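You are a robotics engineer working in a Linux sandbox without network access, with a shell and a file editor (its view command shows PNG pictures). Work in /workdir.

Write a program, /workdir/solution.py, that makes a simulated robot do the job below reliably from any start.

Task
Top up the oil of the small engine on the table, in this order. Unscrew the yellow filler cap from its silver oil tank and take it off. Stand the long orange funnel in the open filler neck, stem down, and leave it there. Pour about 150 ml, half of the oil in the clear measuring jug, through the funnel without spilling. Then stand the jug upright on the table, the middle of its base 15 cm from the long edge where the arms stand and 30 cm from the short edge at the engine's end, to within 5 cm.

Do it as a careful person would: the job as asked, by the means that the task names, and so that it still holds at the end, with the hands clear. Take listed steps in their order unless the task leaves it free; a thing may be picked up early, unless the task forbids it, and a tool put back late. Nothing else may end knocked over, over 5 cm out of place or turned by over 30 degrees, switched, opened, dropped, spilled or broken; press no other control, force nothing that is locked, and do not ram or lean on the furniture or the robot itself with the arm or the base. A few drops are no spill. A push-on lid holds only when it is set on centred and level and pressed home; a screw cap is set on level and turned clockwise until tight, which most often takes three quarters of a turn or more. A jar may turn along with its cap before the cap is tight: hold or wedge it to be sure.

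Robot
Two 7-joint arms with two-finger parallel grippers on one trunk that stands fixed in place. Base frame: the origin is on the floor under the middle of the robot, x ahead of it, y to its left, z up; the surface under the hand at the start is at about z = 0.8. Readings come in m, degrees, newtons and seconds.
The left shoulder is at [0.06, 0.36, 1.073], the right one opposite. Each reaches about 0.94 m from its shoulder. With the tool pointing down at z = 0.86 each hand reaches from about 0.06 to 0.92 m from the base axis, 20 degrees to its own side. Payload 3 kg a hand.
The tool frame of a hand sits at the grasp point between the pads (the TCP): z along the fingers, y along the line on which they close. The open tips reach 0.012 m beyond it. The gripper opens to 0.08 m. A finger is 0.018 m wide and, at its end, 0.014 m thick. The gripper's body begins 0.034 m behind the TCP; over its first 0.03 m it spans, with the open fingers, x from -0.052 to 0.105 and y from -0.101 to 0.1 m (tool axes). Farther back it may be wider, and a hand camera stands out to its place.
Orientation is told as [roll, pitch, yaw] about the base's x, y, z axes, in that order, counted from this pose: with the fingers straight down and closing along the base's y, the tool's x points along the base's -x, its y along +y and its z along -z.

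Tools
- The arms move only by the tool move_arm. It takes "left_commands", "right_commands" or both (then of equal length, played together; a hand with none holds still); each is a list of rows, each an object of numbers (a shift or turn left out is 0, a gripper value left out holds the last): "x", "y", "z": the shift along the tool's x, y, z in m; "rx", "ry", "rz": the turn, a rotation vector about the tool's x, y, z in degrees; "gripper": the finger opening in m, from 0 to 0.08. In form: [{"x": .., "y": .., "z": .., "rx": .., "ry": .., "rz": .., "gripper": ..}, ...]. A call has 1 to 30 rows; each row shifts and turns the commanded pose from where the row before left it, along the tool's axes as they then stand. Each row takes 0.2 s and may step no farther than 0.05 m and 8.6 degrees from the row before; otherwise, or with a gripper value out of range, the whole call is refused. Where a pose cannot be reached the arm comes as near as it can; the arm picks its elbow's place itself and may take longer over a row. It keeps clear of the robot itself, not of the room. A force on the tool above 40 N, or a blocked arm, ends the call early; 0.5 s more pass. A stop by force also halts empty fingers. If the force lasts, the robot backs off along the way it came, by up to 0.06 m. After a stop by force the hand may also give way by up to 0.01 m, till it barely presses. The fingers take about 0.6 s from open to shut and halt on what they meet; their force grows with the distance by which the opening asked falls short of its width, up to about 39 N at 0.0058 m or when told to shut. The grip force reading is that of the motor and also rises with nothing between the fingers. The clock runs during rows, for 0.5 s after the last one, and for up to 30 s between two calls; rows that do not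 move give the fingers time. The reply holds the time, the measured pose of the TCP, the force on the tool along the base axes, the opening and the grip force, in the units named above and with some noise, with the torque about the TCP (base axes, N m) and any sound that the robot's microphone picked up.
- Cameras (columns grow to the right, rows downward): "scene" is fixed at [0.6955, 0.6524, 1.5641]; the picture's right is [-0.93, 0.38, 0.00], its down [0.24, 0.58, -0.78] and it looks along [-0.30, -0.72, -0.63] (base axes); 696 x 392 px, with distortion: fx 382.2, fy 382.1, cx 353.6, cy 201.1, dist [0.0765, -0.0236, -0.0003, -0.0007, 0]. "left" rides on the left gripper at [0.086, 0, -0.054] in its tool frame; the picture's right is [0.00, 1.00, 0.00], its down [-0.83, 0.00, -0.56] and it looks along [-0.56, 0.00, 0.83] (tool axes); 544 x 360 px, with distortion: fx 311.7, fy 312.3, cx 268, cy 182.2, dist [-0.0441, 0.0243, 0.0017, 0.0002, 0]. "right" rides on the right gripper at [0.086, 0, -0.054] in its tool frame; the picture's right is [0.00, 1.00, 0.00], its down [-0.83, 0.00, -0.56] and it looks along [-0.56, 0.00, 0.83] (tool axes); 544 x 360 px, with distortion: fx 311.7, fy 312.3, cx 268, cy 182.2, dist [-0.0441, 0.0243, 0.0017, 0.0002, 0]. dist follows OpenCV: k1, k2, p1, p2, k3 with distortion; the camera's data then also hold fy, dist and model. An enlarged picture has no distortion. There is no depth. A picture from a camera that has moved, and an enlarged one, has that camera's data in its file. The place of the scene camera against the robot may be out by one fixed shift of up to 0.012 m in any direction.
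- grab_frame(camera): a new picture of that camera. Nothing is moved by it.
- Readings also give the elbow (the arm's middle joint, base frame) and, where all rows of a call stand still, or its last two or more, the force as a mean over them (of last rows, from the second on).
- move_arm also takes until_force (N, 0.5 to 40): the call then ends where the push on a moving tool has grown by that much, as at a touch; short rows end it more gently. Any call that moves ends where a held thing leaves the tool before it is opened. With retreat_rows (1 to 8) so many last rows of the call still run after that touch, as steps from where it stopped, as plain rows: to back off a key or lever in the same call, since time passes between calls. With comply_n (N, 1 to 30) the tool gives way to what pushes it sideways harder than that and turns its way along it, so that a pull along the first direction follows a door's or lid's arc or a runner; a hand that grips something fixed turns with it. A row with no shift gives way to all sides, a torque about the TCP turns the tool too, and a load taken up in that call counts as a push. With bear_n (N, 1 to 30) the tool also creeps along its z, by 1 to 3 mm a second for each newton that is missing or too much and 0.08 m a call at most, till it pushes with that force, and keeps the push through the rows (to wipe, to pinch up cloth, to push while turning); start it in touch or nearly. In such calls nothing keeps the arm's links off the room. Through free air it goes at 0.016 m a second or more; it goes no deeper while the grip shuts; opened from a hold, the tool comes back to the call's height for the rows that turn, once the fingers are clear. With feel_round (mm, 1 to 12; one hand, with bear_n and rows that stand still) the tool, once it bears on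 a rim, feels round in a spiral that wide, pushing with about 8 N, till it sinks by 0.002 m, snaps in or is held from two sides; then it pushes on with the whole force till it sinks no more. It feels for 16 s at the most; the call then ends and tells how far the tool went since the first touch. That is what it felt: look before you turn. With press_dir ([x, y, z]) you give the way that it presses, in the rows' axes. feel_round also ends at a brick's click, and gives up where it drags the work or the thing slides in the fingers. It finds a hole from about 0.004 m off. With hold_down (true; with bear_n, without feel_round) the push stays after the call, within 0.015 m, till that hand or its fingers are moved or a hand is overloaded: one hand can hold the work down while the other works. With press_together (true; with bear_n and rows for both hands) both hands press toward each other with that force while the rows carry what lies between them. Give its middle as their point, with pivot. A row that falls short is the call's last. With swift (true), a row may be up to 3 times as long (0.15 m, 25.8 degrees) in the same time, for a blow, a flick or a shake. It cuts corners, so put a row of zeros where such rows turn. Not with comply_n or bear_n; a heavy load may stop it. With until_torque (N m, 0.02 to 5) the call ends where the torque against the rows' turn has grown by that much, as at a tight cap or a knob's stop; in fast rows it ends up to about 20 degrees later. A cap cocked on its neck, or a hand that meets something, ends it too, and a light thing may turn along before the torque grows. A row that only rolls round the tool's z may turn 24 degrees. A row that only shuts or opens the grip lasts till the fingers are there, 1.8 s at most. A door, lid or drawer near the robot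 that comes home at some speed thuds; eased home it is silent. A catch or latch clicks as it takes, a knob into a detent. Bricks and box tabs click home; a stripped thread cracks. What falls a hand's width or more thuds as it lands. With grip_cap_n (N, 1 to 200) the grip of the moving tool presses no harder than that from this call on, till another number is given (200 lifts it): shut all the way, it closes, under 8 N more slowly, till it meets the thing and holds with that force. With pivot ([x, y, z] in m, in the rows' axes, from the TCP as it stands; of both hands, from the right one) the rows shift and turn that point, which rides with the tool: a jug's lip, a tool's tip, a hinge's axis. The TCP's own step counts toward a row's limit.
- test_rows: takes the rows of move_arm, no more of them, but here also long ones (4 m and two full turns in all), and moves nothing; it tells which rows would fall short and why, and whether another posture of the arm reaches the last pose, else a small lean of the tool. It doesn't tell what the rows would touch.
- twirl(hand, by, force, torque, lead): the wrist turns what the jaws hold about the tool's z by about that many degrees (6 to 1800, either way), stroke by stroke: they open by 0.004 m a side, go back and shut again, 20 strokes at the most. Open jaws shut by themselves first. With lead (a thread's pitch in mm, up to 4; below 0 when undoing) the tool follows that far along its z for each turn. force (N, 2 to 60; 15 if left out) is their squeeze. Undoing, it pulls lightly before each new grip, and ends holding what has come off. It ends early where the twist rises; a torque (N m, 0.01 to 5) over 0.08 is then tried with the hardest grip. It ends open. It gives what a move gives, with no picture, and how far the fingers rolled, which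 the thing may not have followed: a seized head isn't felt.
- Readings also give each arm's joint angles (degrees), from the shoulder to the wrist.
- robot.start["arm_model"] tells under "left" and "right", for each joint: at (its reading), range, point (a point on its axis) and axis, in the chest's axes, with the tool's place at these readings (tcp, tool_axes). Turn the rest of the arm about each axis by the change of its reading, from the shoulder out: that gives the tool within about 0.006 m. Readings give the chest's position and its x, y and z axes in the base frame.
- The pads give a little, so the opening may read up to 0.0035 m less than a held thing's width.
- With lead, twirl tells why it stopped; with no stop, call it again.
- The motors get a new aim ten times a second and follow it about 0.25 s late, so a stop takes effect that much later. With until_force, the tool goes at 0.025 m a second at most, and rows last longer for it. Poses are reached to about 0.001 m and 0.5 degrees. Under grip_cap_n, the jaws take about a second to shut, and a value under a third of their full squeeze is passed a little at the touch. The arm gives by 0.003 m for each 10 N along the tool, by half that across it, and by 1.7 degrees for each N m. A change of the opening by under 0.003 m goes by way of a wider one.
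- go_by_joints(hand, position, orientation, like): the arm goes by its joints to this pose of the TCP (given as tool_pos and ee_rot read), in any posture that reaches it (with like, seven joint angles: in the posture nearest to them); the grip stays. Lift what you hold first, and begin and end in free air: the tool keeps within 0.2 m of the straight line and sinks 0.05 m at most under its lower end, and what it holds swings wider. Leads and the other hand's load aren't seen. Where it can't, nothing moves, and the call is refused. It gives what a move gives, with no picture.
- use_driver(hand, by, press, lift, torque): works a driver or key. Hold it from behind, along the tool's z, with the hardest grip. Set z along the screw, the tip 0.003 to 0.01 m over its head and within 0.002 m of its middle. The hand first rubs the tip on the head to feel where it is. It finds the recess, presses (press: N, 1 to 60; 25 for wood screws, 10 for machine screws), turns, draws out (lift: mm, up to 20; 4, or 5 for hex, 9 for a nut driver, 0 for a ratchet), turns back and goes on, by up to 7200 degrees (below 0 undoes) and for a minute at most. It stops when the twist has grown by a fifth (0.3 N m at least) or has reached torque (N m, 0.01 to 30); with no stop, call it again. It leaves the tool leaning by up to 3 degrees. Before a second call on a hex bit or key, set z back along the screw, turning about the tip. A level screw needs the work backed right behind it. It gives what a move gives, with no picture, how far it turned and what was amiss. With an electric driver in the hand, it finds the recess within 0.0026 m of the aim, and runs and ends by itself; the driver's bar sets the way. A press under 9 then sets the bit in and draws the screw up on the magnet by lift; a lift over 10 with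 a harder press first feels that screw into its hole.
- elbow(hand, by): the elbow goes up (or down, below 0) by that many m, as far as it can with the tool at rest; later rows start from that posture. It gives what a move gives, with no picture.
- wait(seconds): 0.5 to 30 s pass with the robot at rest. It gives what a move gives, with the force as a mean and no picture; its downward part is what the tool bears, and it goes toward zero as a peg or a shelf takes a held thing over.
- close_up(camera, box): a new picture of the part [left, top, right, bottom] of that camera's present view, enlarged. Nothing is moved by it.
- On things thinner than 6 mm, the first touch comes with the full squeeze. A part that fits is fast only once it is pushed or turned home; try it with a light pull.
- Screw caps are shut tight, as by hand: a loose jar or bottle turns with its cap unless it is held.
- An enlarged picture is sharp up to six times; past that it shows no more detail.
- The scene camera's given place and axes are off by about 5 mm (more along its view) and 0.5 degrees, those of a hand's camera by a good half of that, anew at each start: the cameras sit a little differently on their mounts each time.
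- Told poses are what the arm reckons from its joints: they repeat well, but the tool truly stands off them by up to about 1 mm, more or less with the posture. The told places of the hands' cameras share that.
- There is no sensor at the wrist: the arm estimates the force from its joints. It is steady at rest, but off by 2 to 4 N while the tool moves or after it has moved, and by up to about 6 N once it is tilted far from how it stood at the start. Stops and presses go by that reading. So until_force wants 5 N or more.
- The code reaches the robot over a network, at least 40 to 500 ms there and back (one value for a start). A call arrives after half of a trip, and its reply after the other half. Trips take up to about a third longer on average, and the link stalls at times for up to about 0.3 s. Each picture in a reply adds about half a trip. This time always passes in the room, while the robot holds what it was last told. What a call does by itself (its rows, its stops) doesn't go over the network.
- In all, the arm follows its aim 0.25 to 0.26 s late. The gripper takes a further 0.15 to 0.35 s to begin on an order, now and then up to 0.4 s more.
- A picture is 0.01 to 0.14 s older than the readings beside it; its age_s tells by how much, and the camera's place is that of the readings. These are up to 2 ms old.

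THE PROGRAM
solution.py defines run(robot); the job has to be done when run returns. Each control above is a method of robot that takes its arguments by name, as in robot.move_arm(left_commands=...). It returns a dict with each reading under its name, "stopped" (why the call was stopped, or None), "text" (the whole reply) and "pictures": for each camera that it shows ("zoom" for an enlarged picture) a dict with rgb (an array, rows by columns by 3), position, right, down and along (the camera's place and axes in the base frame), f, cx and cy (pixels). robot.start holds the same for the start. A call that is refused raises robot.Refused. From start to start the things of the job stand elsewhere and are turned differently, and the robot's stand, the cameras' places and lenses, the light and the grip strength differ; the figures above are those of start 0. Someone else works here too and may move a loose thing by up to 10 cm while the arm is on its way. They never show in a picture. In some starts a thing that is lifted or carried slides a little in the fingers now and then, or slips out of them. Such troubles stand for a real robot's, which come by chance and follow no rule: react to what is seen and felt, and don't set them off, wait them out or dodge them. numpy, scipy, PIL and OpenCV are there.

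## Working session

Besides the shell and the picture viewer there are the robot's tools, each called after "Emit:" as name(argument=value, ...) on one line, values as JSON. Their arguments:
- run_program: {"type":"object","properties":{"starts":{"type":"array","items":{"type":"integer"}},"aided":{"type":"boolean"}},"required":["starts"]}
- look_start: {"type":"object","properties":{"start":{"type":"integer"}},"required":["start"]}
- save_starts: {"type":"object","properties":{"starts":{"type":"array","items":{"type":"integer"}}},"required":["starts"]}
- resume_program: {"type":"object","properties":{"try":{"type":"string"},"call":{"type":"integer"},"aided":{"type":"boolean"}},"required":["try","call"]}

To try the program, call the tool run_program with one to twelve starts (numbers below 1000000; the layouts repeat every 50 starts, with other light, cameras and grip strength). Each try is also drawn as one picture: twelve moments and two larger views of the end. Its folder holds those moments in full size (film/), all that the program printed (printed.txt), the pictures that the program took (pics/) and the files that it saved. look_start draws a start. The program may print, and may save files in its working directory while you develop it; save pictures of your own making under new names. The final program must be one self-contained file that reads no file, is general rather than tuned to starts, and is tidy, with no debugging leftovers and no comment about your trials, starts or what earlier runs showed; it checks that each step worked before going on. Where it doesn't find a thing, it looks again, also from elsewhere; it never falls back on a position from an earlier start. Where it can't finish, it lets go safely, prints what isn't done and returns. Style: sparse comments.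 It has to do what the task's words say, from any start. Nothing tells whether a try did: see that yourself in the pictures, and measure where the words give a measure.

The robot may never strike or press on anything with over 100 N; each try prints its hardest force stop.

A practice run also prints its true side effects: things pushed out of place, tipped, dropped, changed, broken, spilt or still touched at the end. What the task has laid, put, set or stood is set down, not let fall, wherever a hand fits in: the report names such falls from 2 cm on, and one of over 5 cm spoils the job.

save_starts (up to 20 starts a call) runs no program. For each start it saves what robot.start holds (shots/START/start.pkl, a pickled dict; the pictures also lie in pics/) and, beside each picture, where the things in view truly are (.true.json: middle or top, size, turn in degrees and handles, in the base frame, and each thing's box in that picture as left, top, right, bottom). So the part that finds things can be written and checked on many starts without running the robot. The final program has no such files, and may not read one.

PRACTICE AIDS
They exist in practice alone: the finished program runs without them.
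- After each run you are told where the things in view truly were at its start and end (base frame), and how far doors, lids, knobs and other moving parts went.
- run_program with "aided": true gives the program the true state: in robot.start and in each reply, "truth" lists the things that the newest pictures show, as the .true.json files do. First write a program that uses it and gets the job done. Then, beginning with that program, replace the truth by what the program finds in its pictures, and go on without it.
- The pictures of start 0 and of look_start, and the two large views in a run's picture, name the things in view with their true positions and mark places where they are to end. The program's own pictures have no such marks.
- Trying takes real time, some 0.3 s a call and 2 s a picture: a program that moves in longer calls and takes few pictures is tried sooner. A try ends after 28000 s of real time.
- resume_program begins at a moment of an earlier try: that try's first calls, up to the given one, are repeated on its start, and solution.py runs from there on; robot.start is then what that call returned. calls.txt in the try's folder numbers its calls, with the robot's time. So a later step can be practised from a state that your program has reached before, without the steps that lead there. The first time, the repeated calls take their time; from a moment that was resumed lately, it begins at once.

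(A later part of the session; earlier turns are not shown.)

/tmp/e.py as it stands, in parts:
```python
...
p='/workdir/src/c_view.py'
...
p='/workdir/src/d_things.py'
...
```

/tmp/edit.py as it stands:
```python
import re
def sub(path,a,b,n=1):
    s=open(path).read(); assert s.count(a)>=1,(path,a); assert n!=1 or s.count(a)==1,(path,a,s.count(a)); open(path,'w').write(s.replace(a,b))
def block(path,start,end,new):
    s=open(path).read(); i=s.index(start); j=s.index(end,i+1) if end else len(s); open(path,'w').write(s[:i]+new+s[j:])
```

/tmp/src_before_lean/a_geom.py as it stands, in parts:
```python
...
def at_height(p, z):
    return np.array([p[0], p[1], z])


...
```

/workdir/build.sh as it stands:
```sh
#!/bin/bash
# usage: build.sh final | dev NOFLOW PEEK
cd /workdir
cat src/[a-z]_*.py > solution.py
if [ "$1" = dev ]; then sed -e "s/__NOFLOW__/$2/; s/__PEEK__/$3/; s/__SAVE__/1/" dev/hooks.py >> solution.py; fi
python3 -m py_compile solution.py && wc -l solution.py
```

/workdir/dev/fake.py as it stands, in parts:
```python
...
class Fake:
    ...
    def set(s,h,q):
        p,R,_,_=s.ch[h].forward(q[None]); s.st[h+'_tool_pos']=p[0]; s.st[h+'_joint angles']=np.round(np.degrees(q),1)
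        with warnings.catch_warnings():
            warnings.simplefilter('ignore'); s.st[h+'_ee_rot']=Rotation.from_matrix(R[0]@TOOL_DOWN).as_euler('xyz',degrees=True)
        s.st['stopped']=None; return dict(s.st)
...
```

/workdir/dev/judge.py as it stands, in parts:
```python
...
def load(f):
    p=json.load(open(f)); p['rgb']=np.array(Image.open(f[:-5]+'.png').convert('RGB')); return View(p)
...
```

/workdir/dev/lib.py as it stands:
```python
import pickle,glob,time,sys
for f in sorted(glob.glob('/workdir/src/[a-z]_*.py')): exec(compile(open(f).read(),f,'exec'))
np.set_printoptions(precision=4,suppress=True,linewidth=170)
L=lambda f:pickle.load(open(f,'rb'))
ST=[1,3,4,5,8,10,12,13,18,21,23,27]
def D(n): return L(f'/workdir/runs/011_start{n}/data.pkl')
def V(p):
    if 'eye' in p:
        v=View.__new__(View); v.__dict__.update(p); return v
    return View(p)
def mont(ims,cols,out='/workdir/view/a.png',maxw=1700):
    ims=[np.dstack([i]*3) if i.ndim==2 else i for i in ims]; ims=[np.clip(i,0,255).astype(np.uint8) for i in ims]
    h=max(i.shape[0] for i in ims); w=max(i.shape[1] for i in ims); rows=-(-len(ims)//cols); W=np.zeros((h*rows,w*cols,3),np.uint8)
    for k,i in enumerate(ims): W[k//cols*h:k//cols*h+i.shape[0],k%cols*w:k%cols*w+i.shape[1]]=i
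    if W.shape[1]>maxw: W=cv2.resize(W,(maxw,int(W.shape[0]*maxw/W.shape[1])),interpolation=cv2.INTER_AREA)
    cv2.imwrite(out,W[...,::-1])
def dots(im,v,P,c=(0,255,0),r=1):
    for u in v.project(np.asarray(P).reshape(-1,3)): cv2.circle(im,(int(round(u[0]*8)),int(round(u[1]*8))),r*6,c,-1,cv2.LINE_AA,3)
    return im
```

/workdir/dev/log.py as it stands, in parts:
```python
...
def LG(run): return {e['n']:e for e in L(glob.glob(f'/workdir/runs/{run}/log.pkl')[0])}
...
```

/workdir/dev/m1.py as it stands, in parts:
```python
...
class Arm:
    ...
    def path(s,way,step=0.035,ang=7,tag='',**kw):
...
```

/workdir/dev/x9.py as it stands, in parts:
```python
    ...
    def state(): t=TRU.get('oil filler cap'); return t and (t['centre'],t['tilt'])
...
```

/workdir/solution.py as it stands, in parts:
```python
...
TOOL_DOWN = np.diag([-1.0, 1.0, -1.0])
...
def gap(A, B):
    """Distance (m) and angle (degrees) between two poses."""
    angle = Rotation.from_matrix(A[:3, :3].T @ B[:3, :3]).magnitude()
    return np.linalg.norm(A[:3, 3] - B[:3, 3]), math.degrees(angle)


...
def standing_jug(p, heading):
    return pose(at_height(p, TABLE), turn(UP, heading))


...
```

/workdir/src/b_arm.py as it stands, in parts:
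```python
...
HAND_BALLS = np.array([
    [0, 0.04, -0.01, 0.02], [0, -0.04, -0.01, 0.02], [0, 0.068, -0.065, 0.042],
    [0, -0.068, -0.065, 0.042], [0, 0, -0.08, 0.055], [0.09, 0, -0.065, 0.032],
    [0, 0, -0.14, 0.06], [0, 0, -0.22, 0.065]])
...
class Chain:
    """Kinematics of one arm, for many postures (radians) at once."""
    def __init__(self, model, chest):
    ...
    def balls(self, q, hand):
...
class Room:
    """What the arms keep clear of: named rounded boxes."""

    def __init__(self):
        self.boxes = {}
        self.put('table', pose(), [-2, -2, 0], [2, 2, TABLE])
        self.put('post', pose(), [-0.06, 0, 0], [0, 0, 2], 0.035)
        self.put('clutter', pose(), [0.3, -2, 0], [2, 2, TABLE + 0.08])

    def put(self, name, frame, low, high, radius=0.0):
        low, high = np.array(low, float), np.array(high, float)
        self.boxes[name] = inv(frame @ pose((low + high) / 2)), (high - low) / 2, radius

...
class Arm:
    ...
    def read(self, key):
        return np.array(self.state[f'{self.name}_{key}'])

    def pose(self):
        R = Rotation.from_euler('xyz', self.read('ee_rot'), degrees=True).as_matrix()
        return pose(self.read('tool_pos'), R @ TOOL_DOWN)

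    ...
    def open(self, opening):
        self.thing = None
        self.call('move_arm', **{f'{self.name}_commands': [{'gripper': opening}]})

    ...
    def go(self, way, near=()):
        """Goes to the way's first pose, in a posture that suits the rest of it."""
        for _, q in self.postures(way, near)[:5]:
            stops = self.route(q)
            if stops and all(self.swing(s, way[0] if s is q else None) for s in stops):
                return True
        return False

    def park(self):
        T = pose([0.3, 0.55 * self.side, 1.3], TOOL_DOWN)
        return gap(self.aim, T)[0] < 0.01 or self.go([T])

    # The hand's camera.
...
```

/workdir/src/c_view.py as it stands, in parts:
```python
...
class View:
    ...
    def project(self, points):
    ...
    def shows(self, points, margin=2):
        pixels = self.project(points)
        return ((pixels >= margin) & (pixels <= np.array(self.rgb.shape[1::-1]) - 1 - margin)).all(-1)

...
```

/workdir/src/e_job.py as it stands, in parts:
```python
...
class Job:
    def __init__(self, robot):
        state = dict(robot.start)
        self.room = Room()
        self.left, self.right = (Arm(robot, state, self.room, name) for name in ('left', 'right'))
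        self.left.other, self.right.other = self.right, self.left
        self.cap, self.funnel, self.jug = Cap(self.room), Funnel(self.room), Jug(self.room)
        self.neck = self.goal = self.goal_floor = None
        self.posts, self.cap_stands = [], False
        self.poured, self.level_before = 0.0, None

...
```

View /workdir/view/a.png

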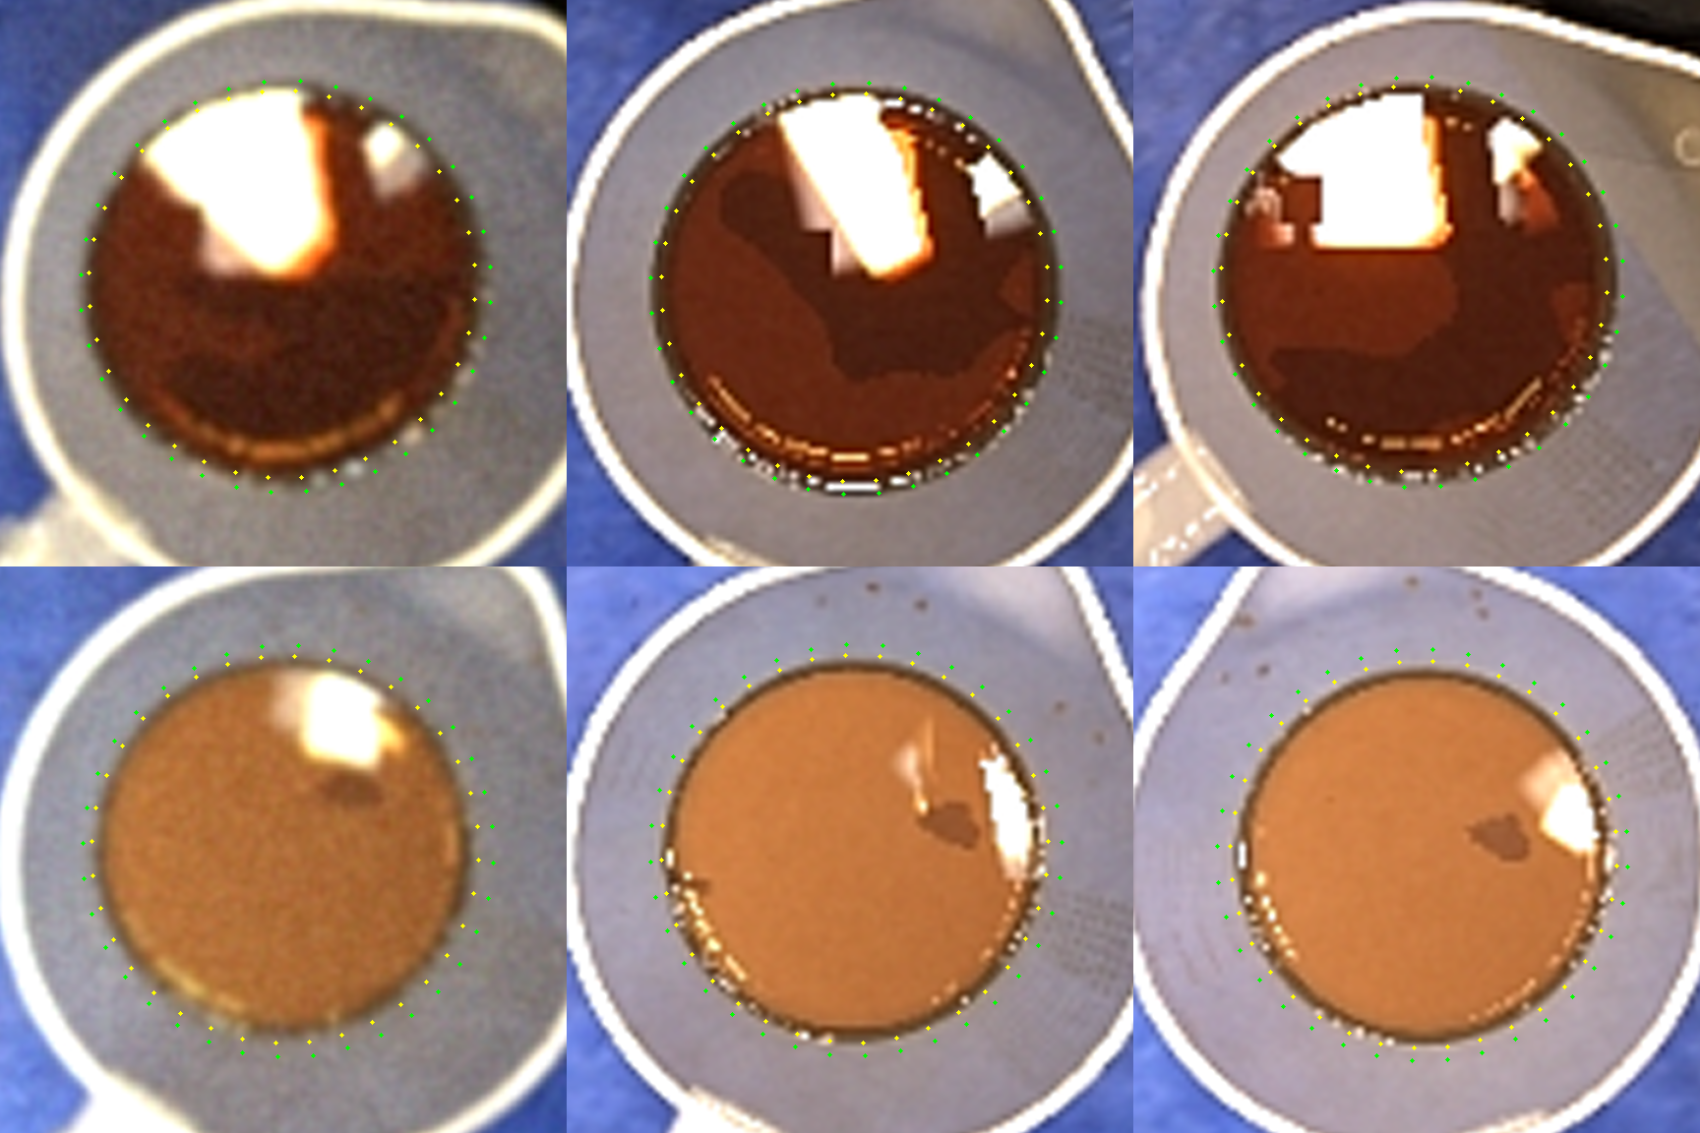

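```bash
cd /workdir; python3 - <<'E'
exec(open('/workdir/dev/log.py').read())
import json,os
st=pickle.load(open('shots/0/start.pkl','rb')); out=[]
for f in sorted(glob.glob('runs/0[2-4]*_start*/log.pkl')):
    d=os.path.dirname(f)
    if not os.path.exists(d+'/pics/000_scene.json'): continue
    cam=np.array(json.load(open(d+'/pics/000_scene.json'))['position'])
    if cam[0]>0.85 or cam[2]>1.75: continue
    try: log=L(f)
    except Exception: continue
    for h in ('left','right'):
        ch=Chain(st['arm_model'][h],pose(st['chest position']))
        Q=np.radians([e['st'][h+'_joint angles'] for e in log]); Q=np.vstack([np.linspace(a,b,8) for a,b in zip(Q,Q[1:])])
        c,r=ch.balls(Q,HAND_BALLS); D=np.linalg.norm(c-cam,axis=-1)-r
        if D.min()<0.05: out.append((round(D.min(),3),d[5:],h,cam.round(2).tolist(),log[min(len(log)-1,D.min(1).argmin()//8+1)]['tag']))
for o in sorted(out)[:14]: print(o)
E
```

```text
(no output)
```

```bash
cd /workdir; python3 - <<'E'
exec(open('/workdir/dev/log.py').read())
import json,os
rows={}
for f in sorted(glob.glob('runs/*_start*/pics/000_scene.json')):
    n=int(f.split('start')[1].split('/')[0]); rows[n]=np.round(json.load(open(f))['position'],2)
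print(len(rows)); print([(n,p.tolist()) for n,p in rows.items() if p[0]<0.66])
E
python3 - <<'E'
exec(open('/workdir/dev/lib.py').read())
import os
os.chdir('/workdir')
ims=[cv2.resize(cv2.imread(f)[...,::-1],(464,261)) for r in ('047_start30','047_start31') for f in sorted(glob.glob(f'runs/{r}/film/*.png'))[1::2]]
mont(ims,3)
E
```

```text
90
[(3, [0.65, 0.67, 1.61]), (6, [0.63, -0.81, 1.55]), (23, [0.33, 0.52, 1.66]), (27, [0.1, -0.77, 1.6]), (4, [0.23, 0.78, 1.48]), (5, [0.15, -0.78, 1.55]), (160, [0.19, -0.68, 1.67]), (115, [0.56, 0.75, 1.52]), (120, [-0.02, -0.64, 1.49]), (121, [0.32, 0.64, 1.6]), (123, [0.65, 0.55, 1.67]), (125, [0.41, -0.91, 1.54]), (126, [0.37, 0.65, 1.67]), (127, [0.16, -0.79, 1.6]), (200, [0.19, 0.73, 1.57]), (210, [0.46, -0.78, 1.58]), (311, [0.63, -0.77, 1.54]), (30, [0.25, 0.66, 1.53]), (31, [0.16, -0.65, 1.59]), (32, [0.59, -0.77, 1.55]), (35, [0.25, -0.74, 1.53])]
```

View /workdir/view/a.png

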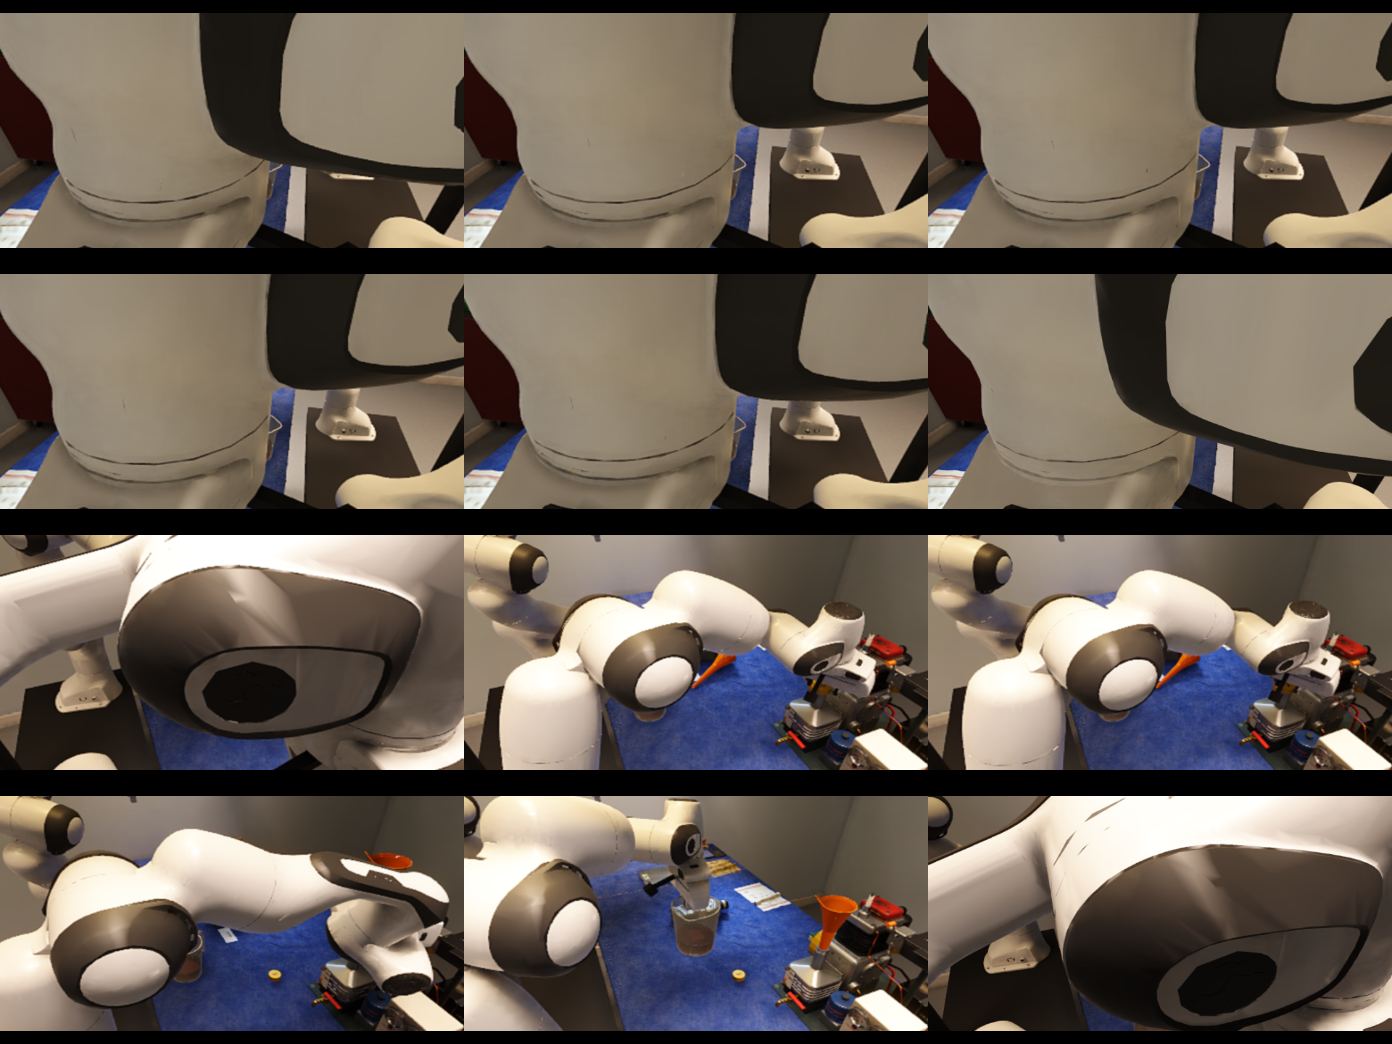

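```bash
cd /workdir; cp solution.py /tmp/solution_047.py; cp -r src /tmp/src_047; python3 - <<'E'
exec(open('/workdir/dev/edit.py').read())
sub('src/b_arm.py',"""    def __init__(self):
        self.boxes = {}
""","""    def __init__(self, scene_camera):
        self.boxes = {}
        self.put('camera', pose(scene_camera), [0, 0, 0], [0, 0, 0], 0.07)
""")
sub('src/b_arm.py',"""        T = pose([0.3, 0.55 * self.side, 1.3], TOOL_DOWN)
        return gap(self.aim, T)[0] < 0.01 or self.go([T])
""","""        spots = [pose([x, 0.55 * self.side, z], TOOL_DOWN) for x, z in ((0.3, 1.3), (0.36, 1.12))]
        return any(gap(self.aim, T)[0] < 0.01 for T in spots) or any(self.go([T]) for T in spots)
""")
sub('src/e_job.py',"self.room = Room()","self.room = Room(state['pictures']['scene']['position'])")
E
cat > dev/study5.py <<'E'
__name__='x'
exec(open('/workdir/dev/smoke.py').read())
import io,contextlib
rnd=np.random.default_rng(int(sys.argv[1]))
cams=[[0.25,0.66,1.53],[0.16,-0.65,1.59],[0.25,-0.74,1.53],[0.33,0.52,1.66],[0.32,0.64,1.6],[-0.02,-0.64,1.49],[0.3,0.57,1.48],[0.3,-0.6,1.48],[0.75,0.46,1.55],[0.67,0.35,1.65],[0.6,-0.6,1.5],[0.9,-0.18,1.6]]
_i=Fake.__init__
_pk=Arm.park; OUT=[]
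def park(s):
    r=_pk(s); OUT.append(s.name[0]+('x' if not r else 'H' if s.aim[2,3]>1.2 else 'L')); return r
Arm.park=park
for c in cams:
    def init(s,n): _i(s,n); s.start['pictures']['scene']['position']=c
    Fake.__init__=init
    n=int(rnd.choice([0,1,3,4,5,8,10,12,13,18])); h=rnd.uniform(-180,180); y=rnd.uniform(0.05,0.42); d=np.array([rnd.uniform(-0.45,-0.34) if y>0.2 else rnd.uniform(-0.39,-0.27),y,0])
    OUT.clear(); b=io.StringIO()
    with contextlib.redirect_stdout(b): go(n,lambda neck:standing_jug(neck+d,h))
    print(c,n,sorted(set(OUT)),[l for l in b.getvalue().split('\n') if 'FAILED' in l],b.getvalue().strip().split('moves')[-1],flush=True)
E
(python3 dev/study5.py 1 > /tmp/s1.txt 2>&1 &) ; python3 dev/study5.py 2; sleep 20; cat /tmp/s1.txt
```

```text
[0.25, 0.66, 1.53] 13 ['lL', 'rH'] []  39 81.6
[0.16, -0.65, 1.59] 3 ['lH', 'rH'] []  32 6.7
[0.25, -0.74, 1.53] 13 ['lH', 'rH'] []  29 14.3
[0.33, 0.52, 1.66] 0 ['lH', 'rH'] []  31 4.6
[0.32, 0.64, 1.6] 18 ['lL', 'rH'] []  29 4.1
[-0.02, -0.64, 1.49] 5 ['lH', 'rH'] []  28 5.7
[0.3, 0.57, 1.48] 8 ['lL', 'rH'] []  31 4.0
[0.3, -0.6, 1.48] 8 ['lH', 'rL'] []  31 4.8
[0.75, 0.46, 1.55] 12 ['lH', 'rH'] []  33 9.0
[0.67, 0.35, 1.65] 1 ['lH', 'rH'] []  29 4.9
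[0.6, -0.6, 1.5] 5 ['lH', 'rH'] []  28 4.9
[0.9, -0.18, 1.6] 5 ['lH', 'rH'] []  33 17.5
[0.25, 0.66, 1.53] 5 ['lL', 'rH'] []  32 18.9
[0.16, -0.65, 1.59] 8 ['lH', 'rH'] []  32 12.1
[0.25, -0.74, 1.53] 3 ['lH', 'rH'] []  31 7.6
[0.33, 0.52, 1.66] 5 ['lH', 'rH'] []  29 6.0
[0.32, 0.64, 1.6] 1 ['lL', 'rH'] []  28 5.7
[-0.02, -0.64, 1.49] 4 ['lH', 'rH'] []  30 13.4
[0.3, 0.57, 1.48] 0 ['lL', 'rH'] []  31 11.4
[0.3, -0.6, 1.48] 3 ['lH', 'rL'] []  36 7.0
[0.75, 0.46, 1.55] 12 ['lH', 'rH'] []  36 33.5
[0.67, 0.35, 1.65] 1 ['lH', 'rH'] []  29 4.8
[0.6, -0.6, 1.5] 12 ['lH', 'rH'] []  31 7.0
[0.9, -0.18, 1.6] 18 ['lH', 'rH'] []  33 13.7
```

```bash
cd /workdir; cat > /tmp/t5.py <<'E'
__name__='x'
exec(open('/workdir/dev/smoke.py').read())
rnd=np.random.default_rng(2)
n=int(rnd.choice([0,1,3,4,5,8,10,12,13,18])); h=rnd.uniform(-180,180); y=rnd.uniform(0.05,0.42); d=np.array([rnd.uniform(-0.45,-0.34) if y>0.2 else rnd.uniform(-0.39,-0.27),y,0]); print(n,h,d)
_i=Fake.__init__
def init(s,n): _i(s,n); s.start['pictures']['scene']['position']=eval(sys.argv[1])
Fake.__init__=init
go(n,lambda neck:standing_jug(neck+d,h))
E
(python3 /tmp/t5.py "[0.25,0.66,1.53]" > /tmp/s1.txt &); python3 /tmp/t5.py "[1,0.3,1.7]"; sleep 75; cat /tmp/s1.txt
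```

```text
13 -72.54318837091562 [-0.4399  0.3513  0.    ]
   set right cap [ 0.56 -0.01  0.8 ] -45
   plan funnel [0.479  0.18   0.8055] -152 0.3
   plan jug [0.2601 0.1813 0.8   ] -73 inf
   set left jug [0.2601 0.11   0.8   ] 45
   plan jug [0.2601 0.11   0.8   ] 45 0.9
   set right jug [ 0.329 -0.15   0.8  ] 0
13 [ 0.7   -0.17   1.012] moves 32 31.6
13 -72.54318837091562 [-0.4399  0.3513  0.    ]
   set right cap [ 0.56 -0.01  0.8 ] -45
   plan funnel [0.479  0.18   0.8055] -152 0.3
   plan jug [0.2601 0.1813 0.8   ] -73 inf
   plan jug [0.2601 0.1813 0.8   ] -73 inf
   plan jug [0.2601 0.1813 0.8   ] -73 inf
   set right jug [0.2901 0.14   0.8   ] 180
   plan jug [0.2901 0.14   0.8   ] 180 1.8
   set right jug [ 0.325 -0.15   0.8  ] 25
13 [ 0.7   -0.17   1.012] moves 39 79.3
```

```bash
cd /workdir; ./build.sh final; awk 'length>120' solution.py
```

```text
1538 solution.py
```

Emit:
run_program(starts=[30,121])

```text
start 30: the program ran to its end; ended at 311 s after 154 calls; force stops 0; side effects: sump/cap tipped; picture: runs/048_start30/film.png
truly, at the start (base frame, m): engine oil sump middle [0.71, -0.32, 0.94], turned -90.0 degrees; long funnel middle [0.634, 0.092, 0.824], turned 118.0 degrees; oil filler neck top [0.75, -0.32, 0.947], turned -90.0 degrees; measuring jug middle [0.348, -0.068, 0.872], turned 0.0 degrees; oil filler cap middle [0.75, -0.32, 1.021], turned -90.0 degrees; oil drain valve middle [0.658, -0.366, 0.894], turned to 0.0 degrees (shut 0.0, open 90.0)
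truly, at the end (base frame, m): engine oil sump middle [0.71, -0.32, 0.94], turned -90.0 degrees; long funnel middle [0.747, -0.315, 1.075], turned 116.0 degrees; oil filler neck top [0.75, -0.32, 0.947], turned -90.0 degrees; measuring jug middle [0.4, -0.3, 0.872], turned -25.0 degrees; kitchen scale tare button middle [0.534, 0.595, 0.819], slid to -0.0 (shut 0.0, open 0.002); kitchen scale middle [0.62, 0.65, 0.809], turned -90.0 degrees
truly, parts that move: oil drain valve turns from 0 (shut) to 90 (open) degrees: 0 at the start, 0 to 0 on the way, 0 at the end; throttle lever turns from 0 (shut) to 40 (open) degrees: -0 at the start, -0 to -0 on the way, -0 at the end; choke lever turns from 0 (shut) to 40 (open) degrees: -0 at the start, -0 to -0 on the way, -0 at the end; air filter latch turns from 0 (shut) to 90 (open) degrees: 0 at the start, 0 to 0 on the way, 0 at the end; air filter lid turns from 0 (shut) to 105 (open) degrees: -0 at the start, -0 to -0 on the way, -0 at the end; kitchen scale tare button slides from 0 (shut) to 2 (open) mm: -0 at the start, -0 to -0 on the way, -0 at the end; flywheel turns from 0 (shut) to 360 (open) degrees: 0 at the start, 0 to 0 on the way, 0 at the end; battery master switch turns from 0 (shut) to 90 (open) degrees: 0 at the start, 0 to 0 on the way, 0 at the end
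The cap slipped out of the hand.
Not done (the fallen cap cannot be seen or reached): leaving the cap upright on the table.

start 121: the program ran to its end; ended at 251 s after 141 calls; force stops 0; side effects: none; picture: runs/048_start121/film.png
truly, at the start (base frame, m): engine oil sump middle [0.71, -0.22, 0.94], turned -90.0 degrees; long funnel middle [0.634, 0.192, 0.824], turned 118.0 degrees; oil filler neck top [0.75, -0.22, 0.947], turned -90.0 degrees; measuring jug middle [0.375, 0.131, 0.872], turned -158.0 degrees; table front strip top [0.355, 0.3, 0.8], turned -90.0 degrees; oil filler cap middle [0.75, -0.22, 1.021], turned -90.0 degrees; air filter latch middle [0.837, -0.428, 1.131], turned to 0.0 degrees (shut 0.0, open 90.0); throttle lever middle [0.848, -0.297, 1.127], turned to -0.0 degrees (shut 0.0, open 40.0); sooty spark plug middle [0.849, -0.22, 1.15], turned -90.0 degrees; oil drain valve middle [0.658, -0.266, 0.894], turned to 0.0 degrees (shut 0.0, open 90.0); release button middle [0.702, -0.455, 0.928], slid to -0.0 (shut 0.0, open 0.004)
truly, at the end (base frame, m): engine oil sump middle [0.71, -0.22, 0.94], turned -90.0 degrees; long funnel middle [0.747, -0.215, 1.075], turned 119.0 degrees; oil filler neck top [0.75, -0.22, 0.947], turned -90.0 degrees; measuring jug middle [0.398, -0.189, 0.872], turned 25.0 degrees; kitchen scale tare button middle [0.534, 0.695, 0.819], slid to -0.0 (shut 0.0, open 0.002); short tape strip middle [0.587, 0.29, 0.868], turned -93.0 degrees
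truly, parts that move: air filter latch turns from 0 (shut) to 90 (open) degrees: 0 at the start, 0 to 0 on the way, 0 at the end; throttle lever turns from 0 (shut) to 40 (open) degrees: -0 at the start, -0 to -0 on the way, -0 at the end; oil drain valve turns from 0 (shut) to 90 (open) degrees: 0 at the start, 0 to 0 on the way, 0 at the end; release button slides from 0 (shut) to 4 (open) mm: -0 at the start, -0 to -0 on the way, -0 at the end; air filter lid turns from 0 (shut) to 105 (open) degrees: -0 at the start, -0 to -0 on the way, -0 at the end; choke lever turns from 0 (shut) to 40 (open) degrees: -0 at the start, -0 to -0 on the way, -0 at the end; kitchen scale tare button slides from 0 (shut) to 2 (open) mm: -0 at the start, -0 to -0 on the way, -0 at the end; flywheel turns from 0 (shut) to 360 (open) degrees: 0 at the start, 0 to 0 on the way, 0 at the end
```

```bash
cd /workdir; sed -n 56,76p runs/048_start30/calls.txt | tr '\n' ';'; ls runs/048_start30/pics | grep png | tr '\n' ' '; python3 - <<'E'
exec(open('/workdir/dev/lib.py').read())
fs=[f for f in sorted(glob.glob('runs/048_start30/pics/*.png')) if 60<int(f.split('/')[-1][:3])<100][:6]
ims=[cv2.resize(cv2.imread(f)[...,::-1],(544,360)) for f in fs]; print(fs)
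mont(ims,3)
E
```

```text
56 103.0 s move_arm;57 105.6 s move_arm;58 106.6 s move_arm;59 108.9 s move_arm;60 110.5 s move_arm;61 116.2 s move_arm;62 117.9 s move_arm;63 120.7 s move_arm;64 123.6 s go_by_joints;65 123.9 s close_up;66 126.3 s go_by_joints;67 126.6 s grab_frame;68 129.2 s go_by_joints;69 129.6 s close_up;70 130.2 s grab_frame;71 133.8 s go_by_joints;72 137.5 s go_by_joints;73 137.8 s grab_frame;74 140.6 s move_arm;75 142.7 s go_by_joints;76 143.0 s grab_frame;000_left.png 000_right.png 000_scene.png 002_right.png 004_left.png 007_right.png 010_left.png 014_zoom.png 019_zoom.png 022_zoom.png 026_right.png 030_right.png 085_zoom.png 087_right.png 089_zoom.png 090_right.png 095_right.png 098_right.png 110_zoom.png 112_zoom.png 117_zoom.png 119_zoom.png 124_zoom.png 126_zoom.png 131_right.png 133_right.png 137_right.png 142_right.png 144_right.png 146_right.png 149_right.png 151_right.png 154_zoom.png 155_zoom.png 156_right.png 160_zoom.png 161_zoom.png 162_right.png 166_zoom.png 169_right.png 171_right.png 174_right.png 176_right.png 183_right.png 185_right.png 187_zoom.png 188_right.png ['runs/048_start30/pics/085_zoom.png', 'runs/048_start30/pics/087_right.png', 'runs/048_start30/pics/089_zoom.png', 'runs/048_start30/pics/090_right.png', 'runs/048_start30/pics/095_right.png', 'runs/048_start30/pics/098_right.png']
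```

View /workdir/view/a.png

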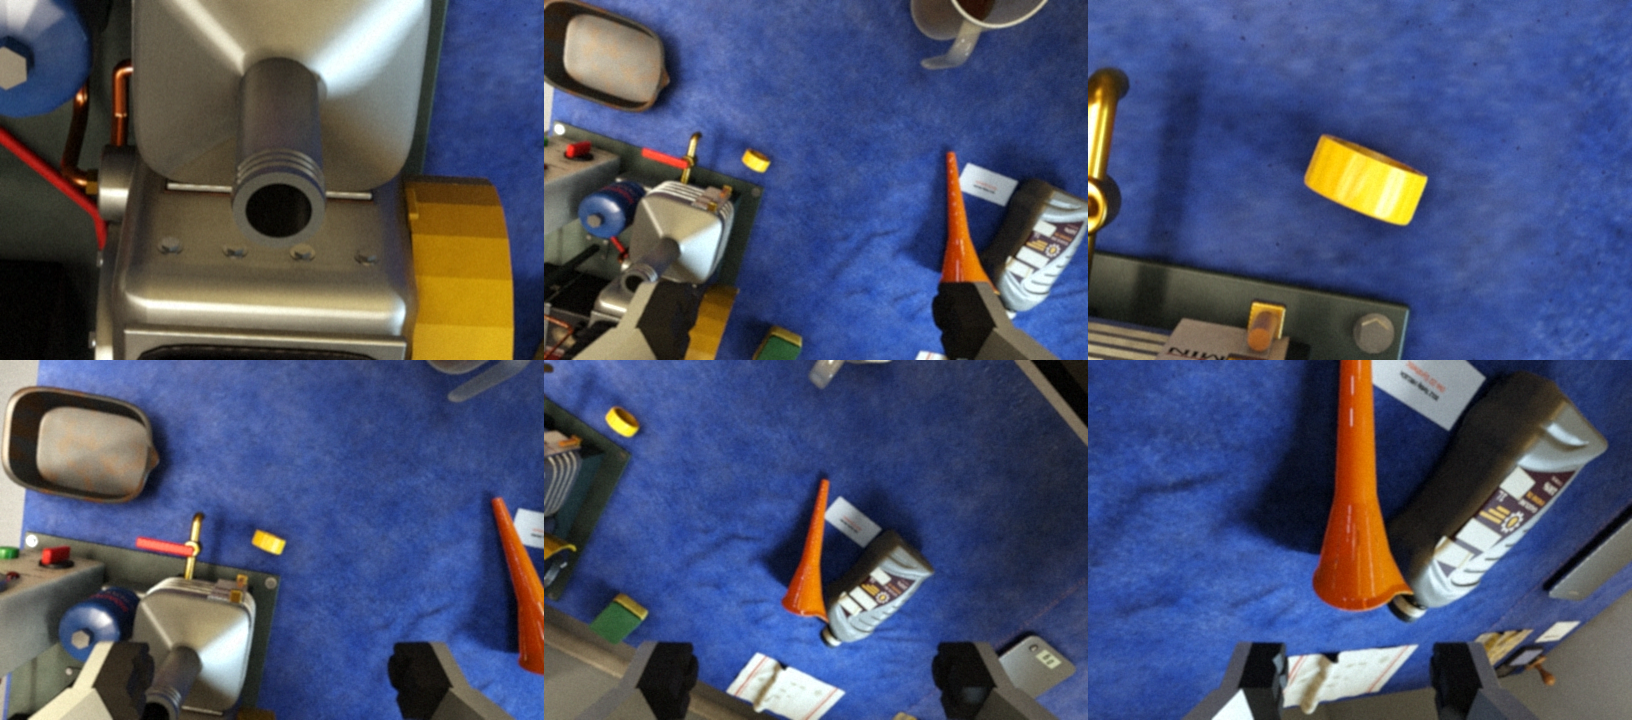

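```bash
cd /workdir; python3 - <<'E'
exec(open('/workdir/dev/log.py').read())
seen={}
for run in ('040_start213','040_start227'):
    g=LG(run); S={}
    for e in g.values():
        for k,t in e['truth'].items(): S.setdefault(k,t)
    neck=at_height(np.array(S['engine oil sump']['centre'])+[0.04,0,0],0.8)
    for k,t in S.items():
        if 'centre' in t and k not in seen:
            c=np.array(t['centre'])-neck
            if -0.3<c[0]<0.3 and -0.35<c[1]<0.3 and c[2]<0.25: seen[k]=1; print(k,c.round(3),t.get('size'),t.get('yaw'))
g=LG('040_start213'); neck=np.array([0.7,-0.17,0.8])
def box(im,v,lo,hi,c):
    P=np.array(list(itertools.product(*zip(lo,hi))))+neck
    for i in range(8):
        for b in (1,2,4):
            if not i&b: dots(im,v,np.linspace(P[i],P[i|b],50),c)
ims=[]
pics=[e['pic'] for e in g.values() if 'pic' in e and e['name']=='grab_frame']
pics=[p for p in pics if View(p).shows(neck+[-0.1,0,0.1],60)]
sc=[]
import json
from PIL import Image
for run,nk in (('047_start32',[0.75,-0.27,0.8]),('046_start311',[0.75,-0.27,0.8]),('047_start36',[0.75,-0.27,0.8])):
    p=json.load(open(f'runs/{run}/pics/000_scene.json')); p['rgb']=np.array(Image.open(f'runs/{run}/pics/000_scene.png').convert('RGB')); sc.append((p,np.array(nk)))
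for p,neck in [(p,neck) for p in pics[:3]]+sc:
    v=View(p); k=3; u=v.project(neck+[-0.02,-0.03,0.1]); 
    im=cv2.resize(v.rgb,None,fx=k,fy=k,interpolation=cv2.INTER_CUBIC); v.f=v.f*k; v.centre=v.centre*k+1
    box(im,v,[-0.072,-0.28,0],[0.07,0.06,0.2],(0,255,0)); box(im,v,[-0.14,-0.11,0],[-0.07,-0.03,0.11],(255,255,0)); box(im,v,[0.07,-0.25,0],[0.3,0.11,0.39],(255,0,255))
    a,b=int(max(0,u[0]*k-280)),int(max(0,u[1]*k-240)); ims.append(im[b:b+480,a:a+560])
mont(ims,3)
E
```

```text
engine oil sump [-0.04  0.    0.14] [0.112, 0.192, 0.175] -90.0
oil filler cap [-0.     0.     0.221] [0.039, 0.039, 0.018] -90.0
choke lever [ 0.098 -0.096  0.247] None None
oil drain valve [-0.092 -0.046  0.094] None None
release button [-0.048 -0.235  0.128] None None
flywheel [0.132 0.083 0.133] None None
used oil filter [ 0.005 -0.105  0.096] [0.067, 0.067, 0.076] -90.0
battery master switch [-0.051 -0.181  0.065] None None
sponge [0.245 0.2   0.016] None None
oil drain pan [-0.185 -0.19   0.021] [0.179, 0.128, 0.042] -90.0
oil pressure needle [-0.046 -0.177  0.165] None None
compression needle [-0.046 -0.231  0.165] None None
crank button [-0.047 -0.24   0.064] None None
```

View /workdir/view/a.png

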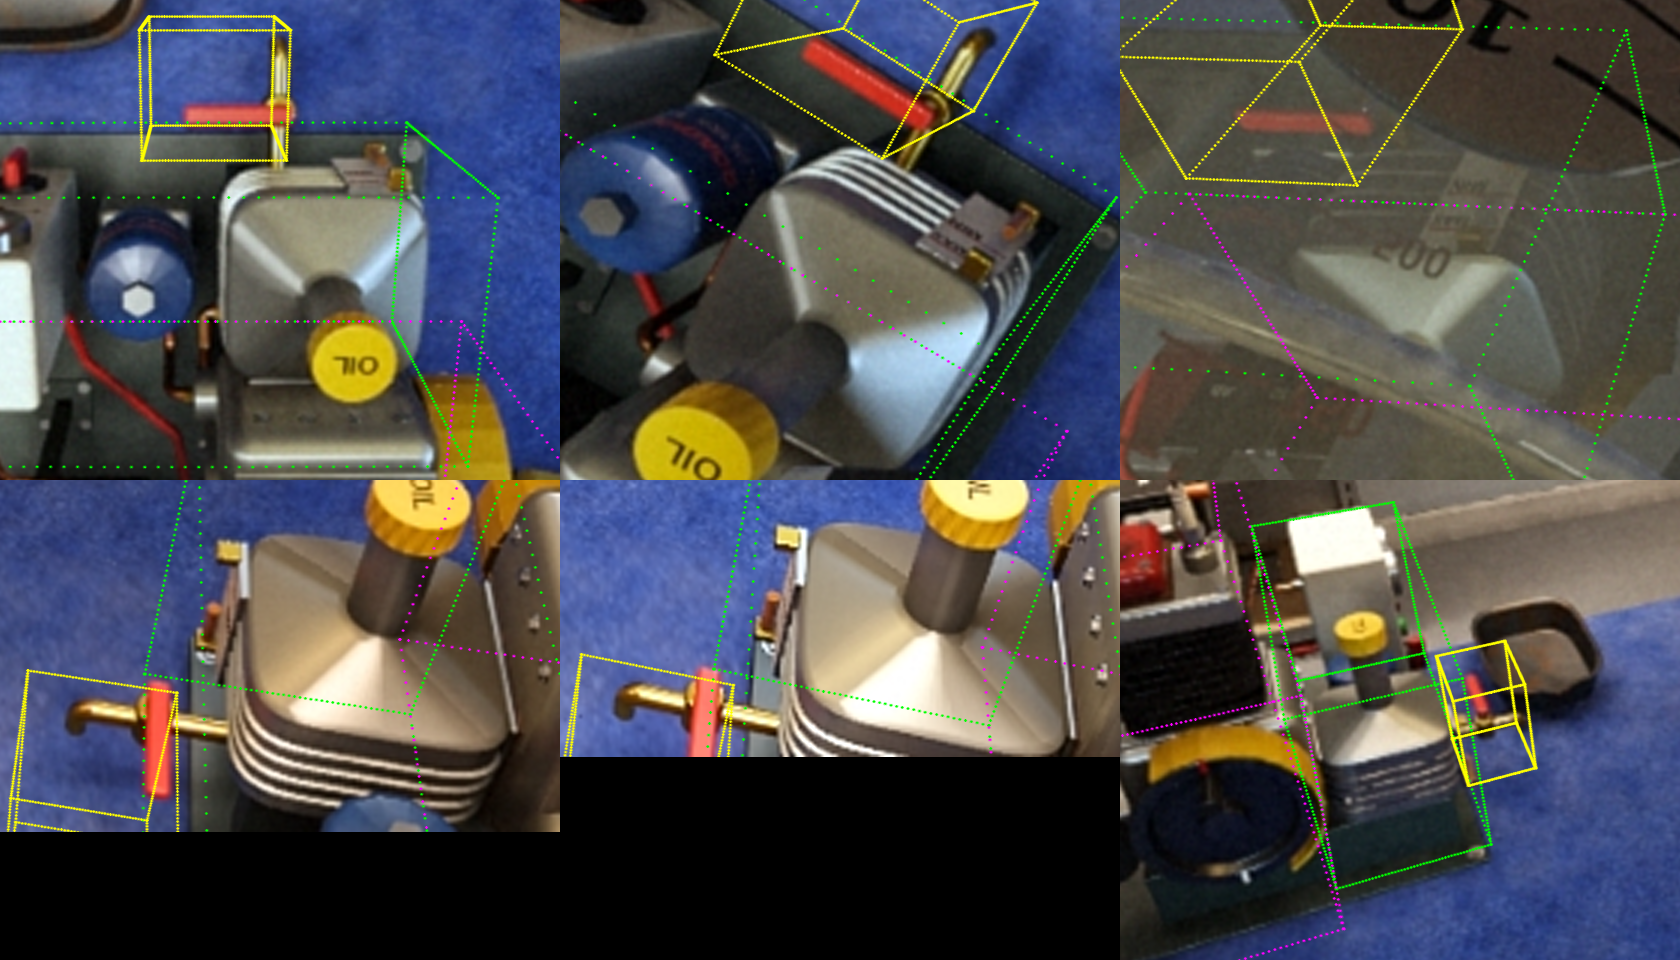

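```bash
cd /workdir && ls && wc -l src/*.py solution.py && cat build.sh
```

```text
__pycache__
build.sh
dev
pics
runs
shots
solution.py
src
start0
view
   106 src/a_geom.py
   299 src/b_arm.py
   347 src/c_view.py
   176 src/d_things.py
   610 src/e_job.py
  1538 solution.py
  3076 total
#!/bin/bash
# usage: build.sh final | dev NOFLOW PEEK
cd /workdir
cat src/[a-z]_*.py > solution.py
if [ "$1" = dev ]; then sed -e "s/__NOFLOW__/$2/; s/__PEEK__/$3/; s/__SAVE__/1/" dev/hooks.py >> solution.py; fi
python3 -m py_compile solution.py && wc -l solution.py
```

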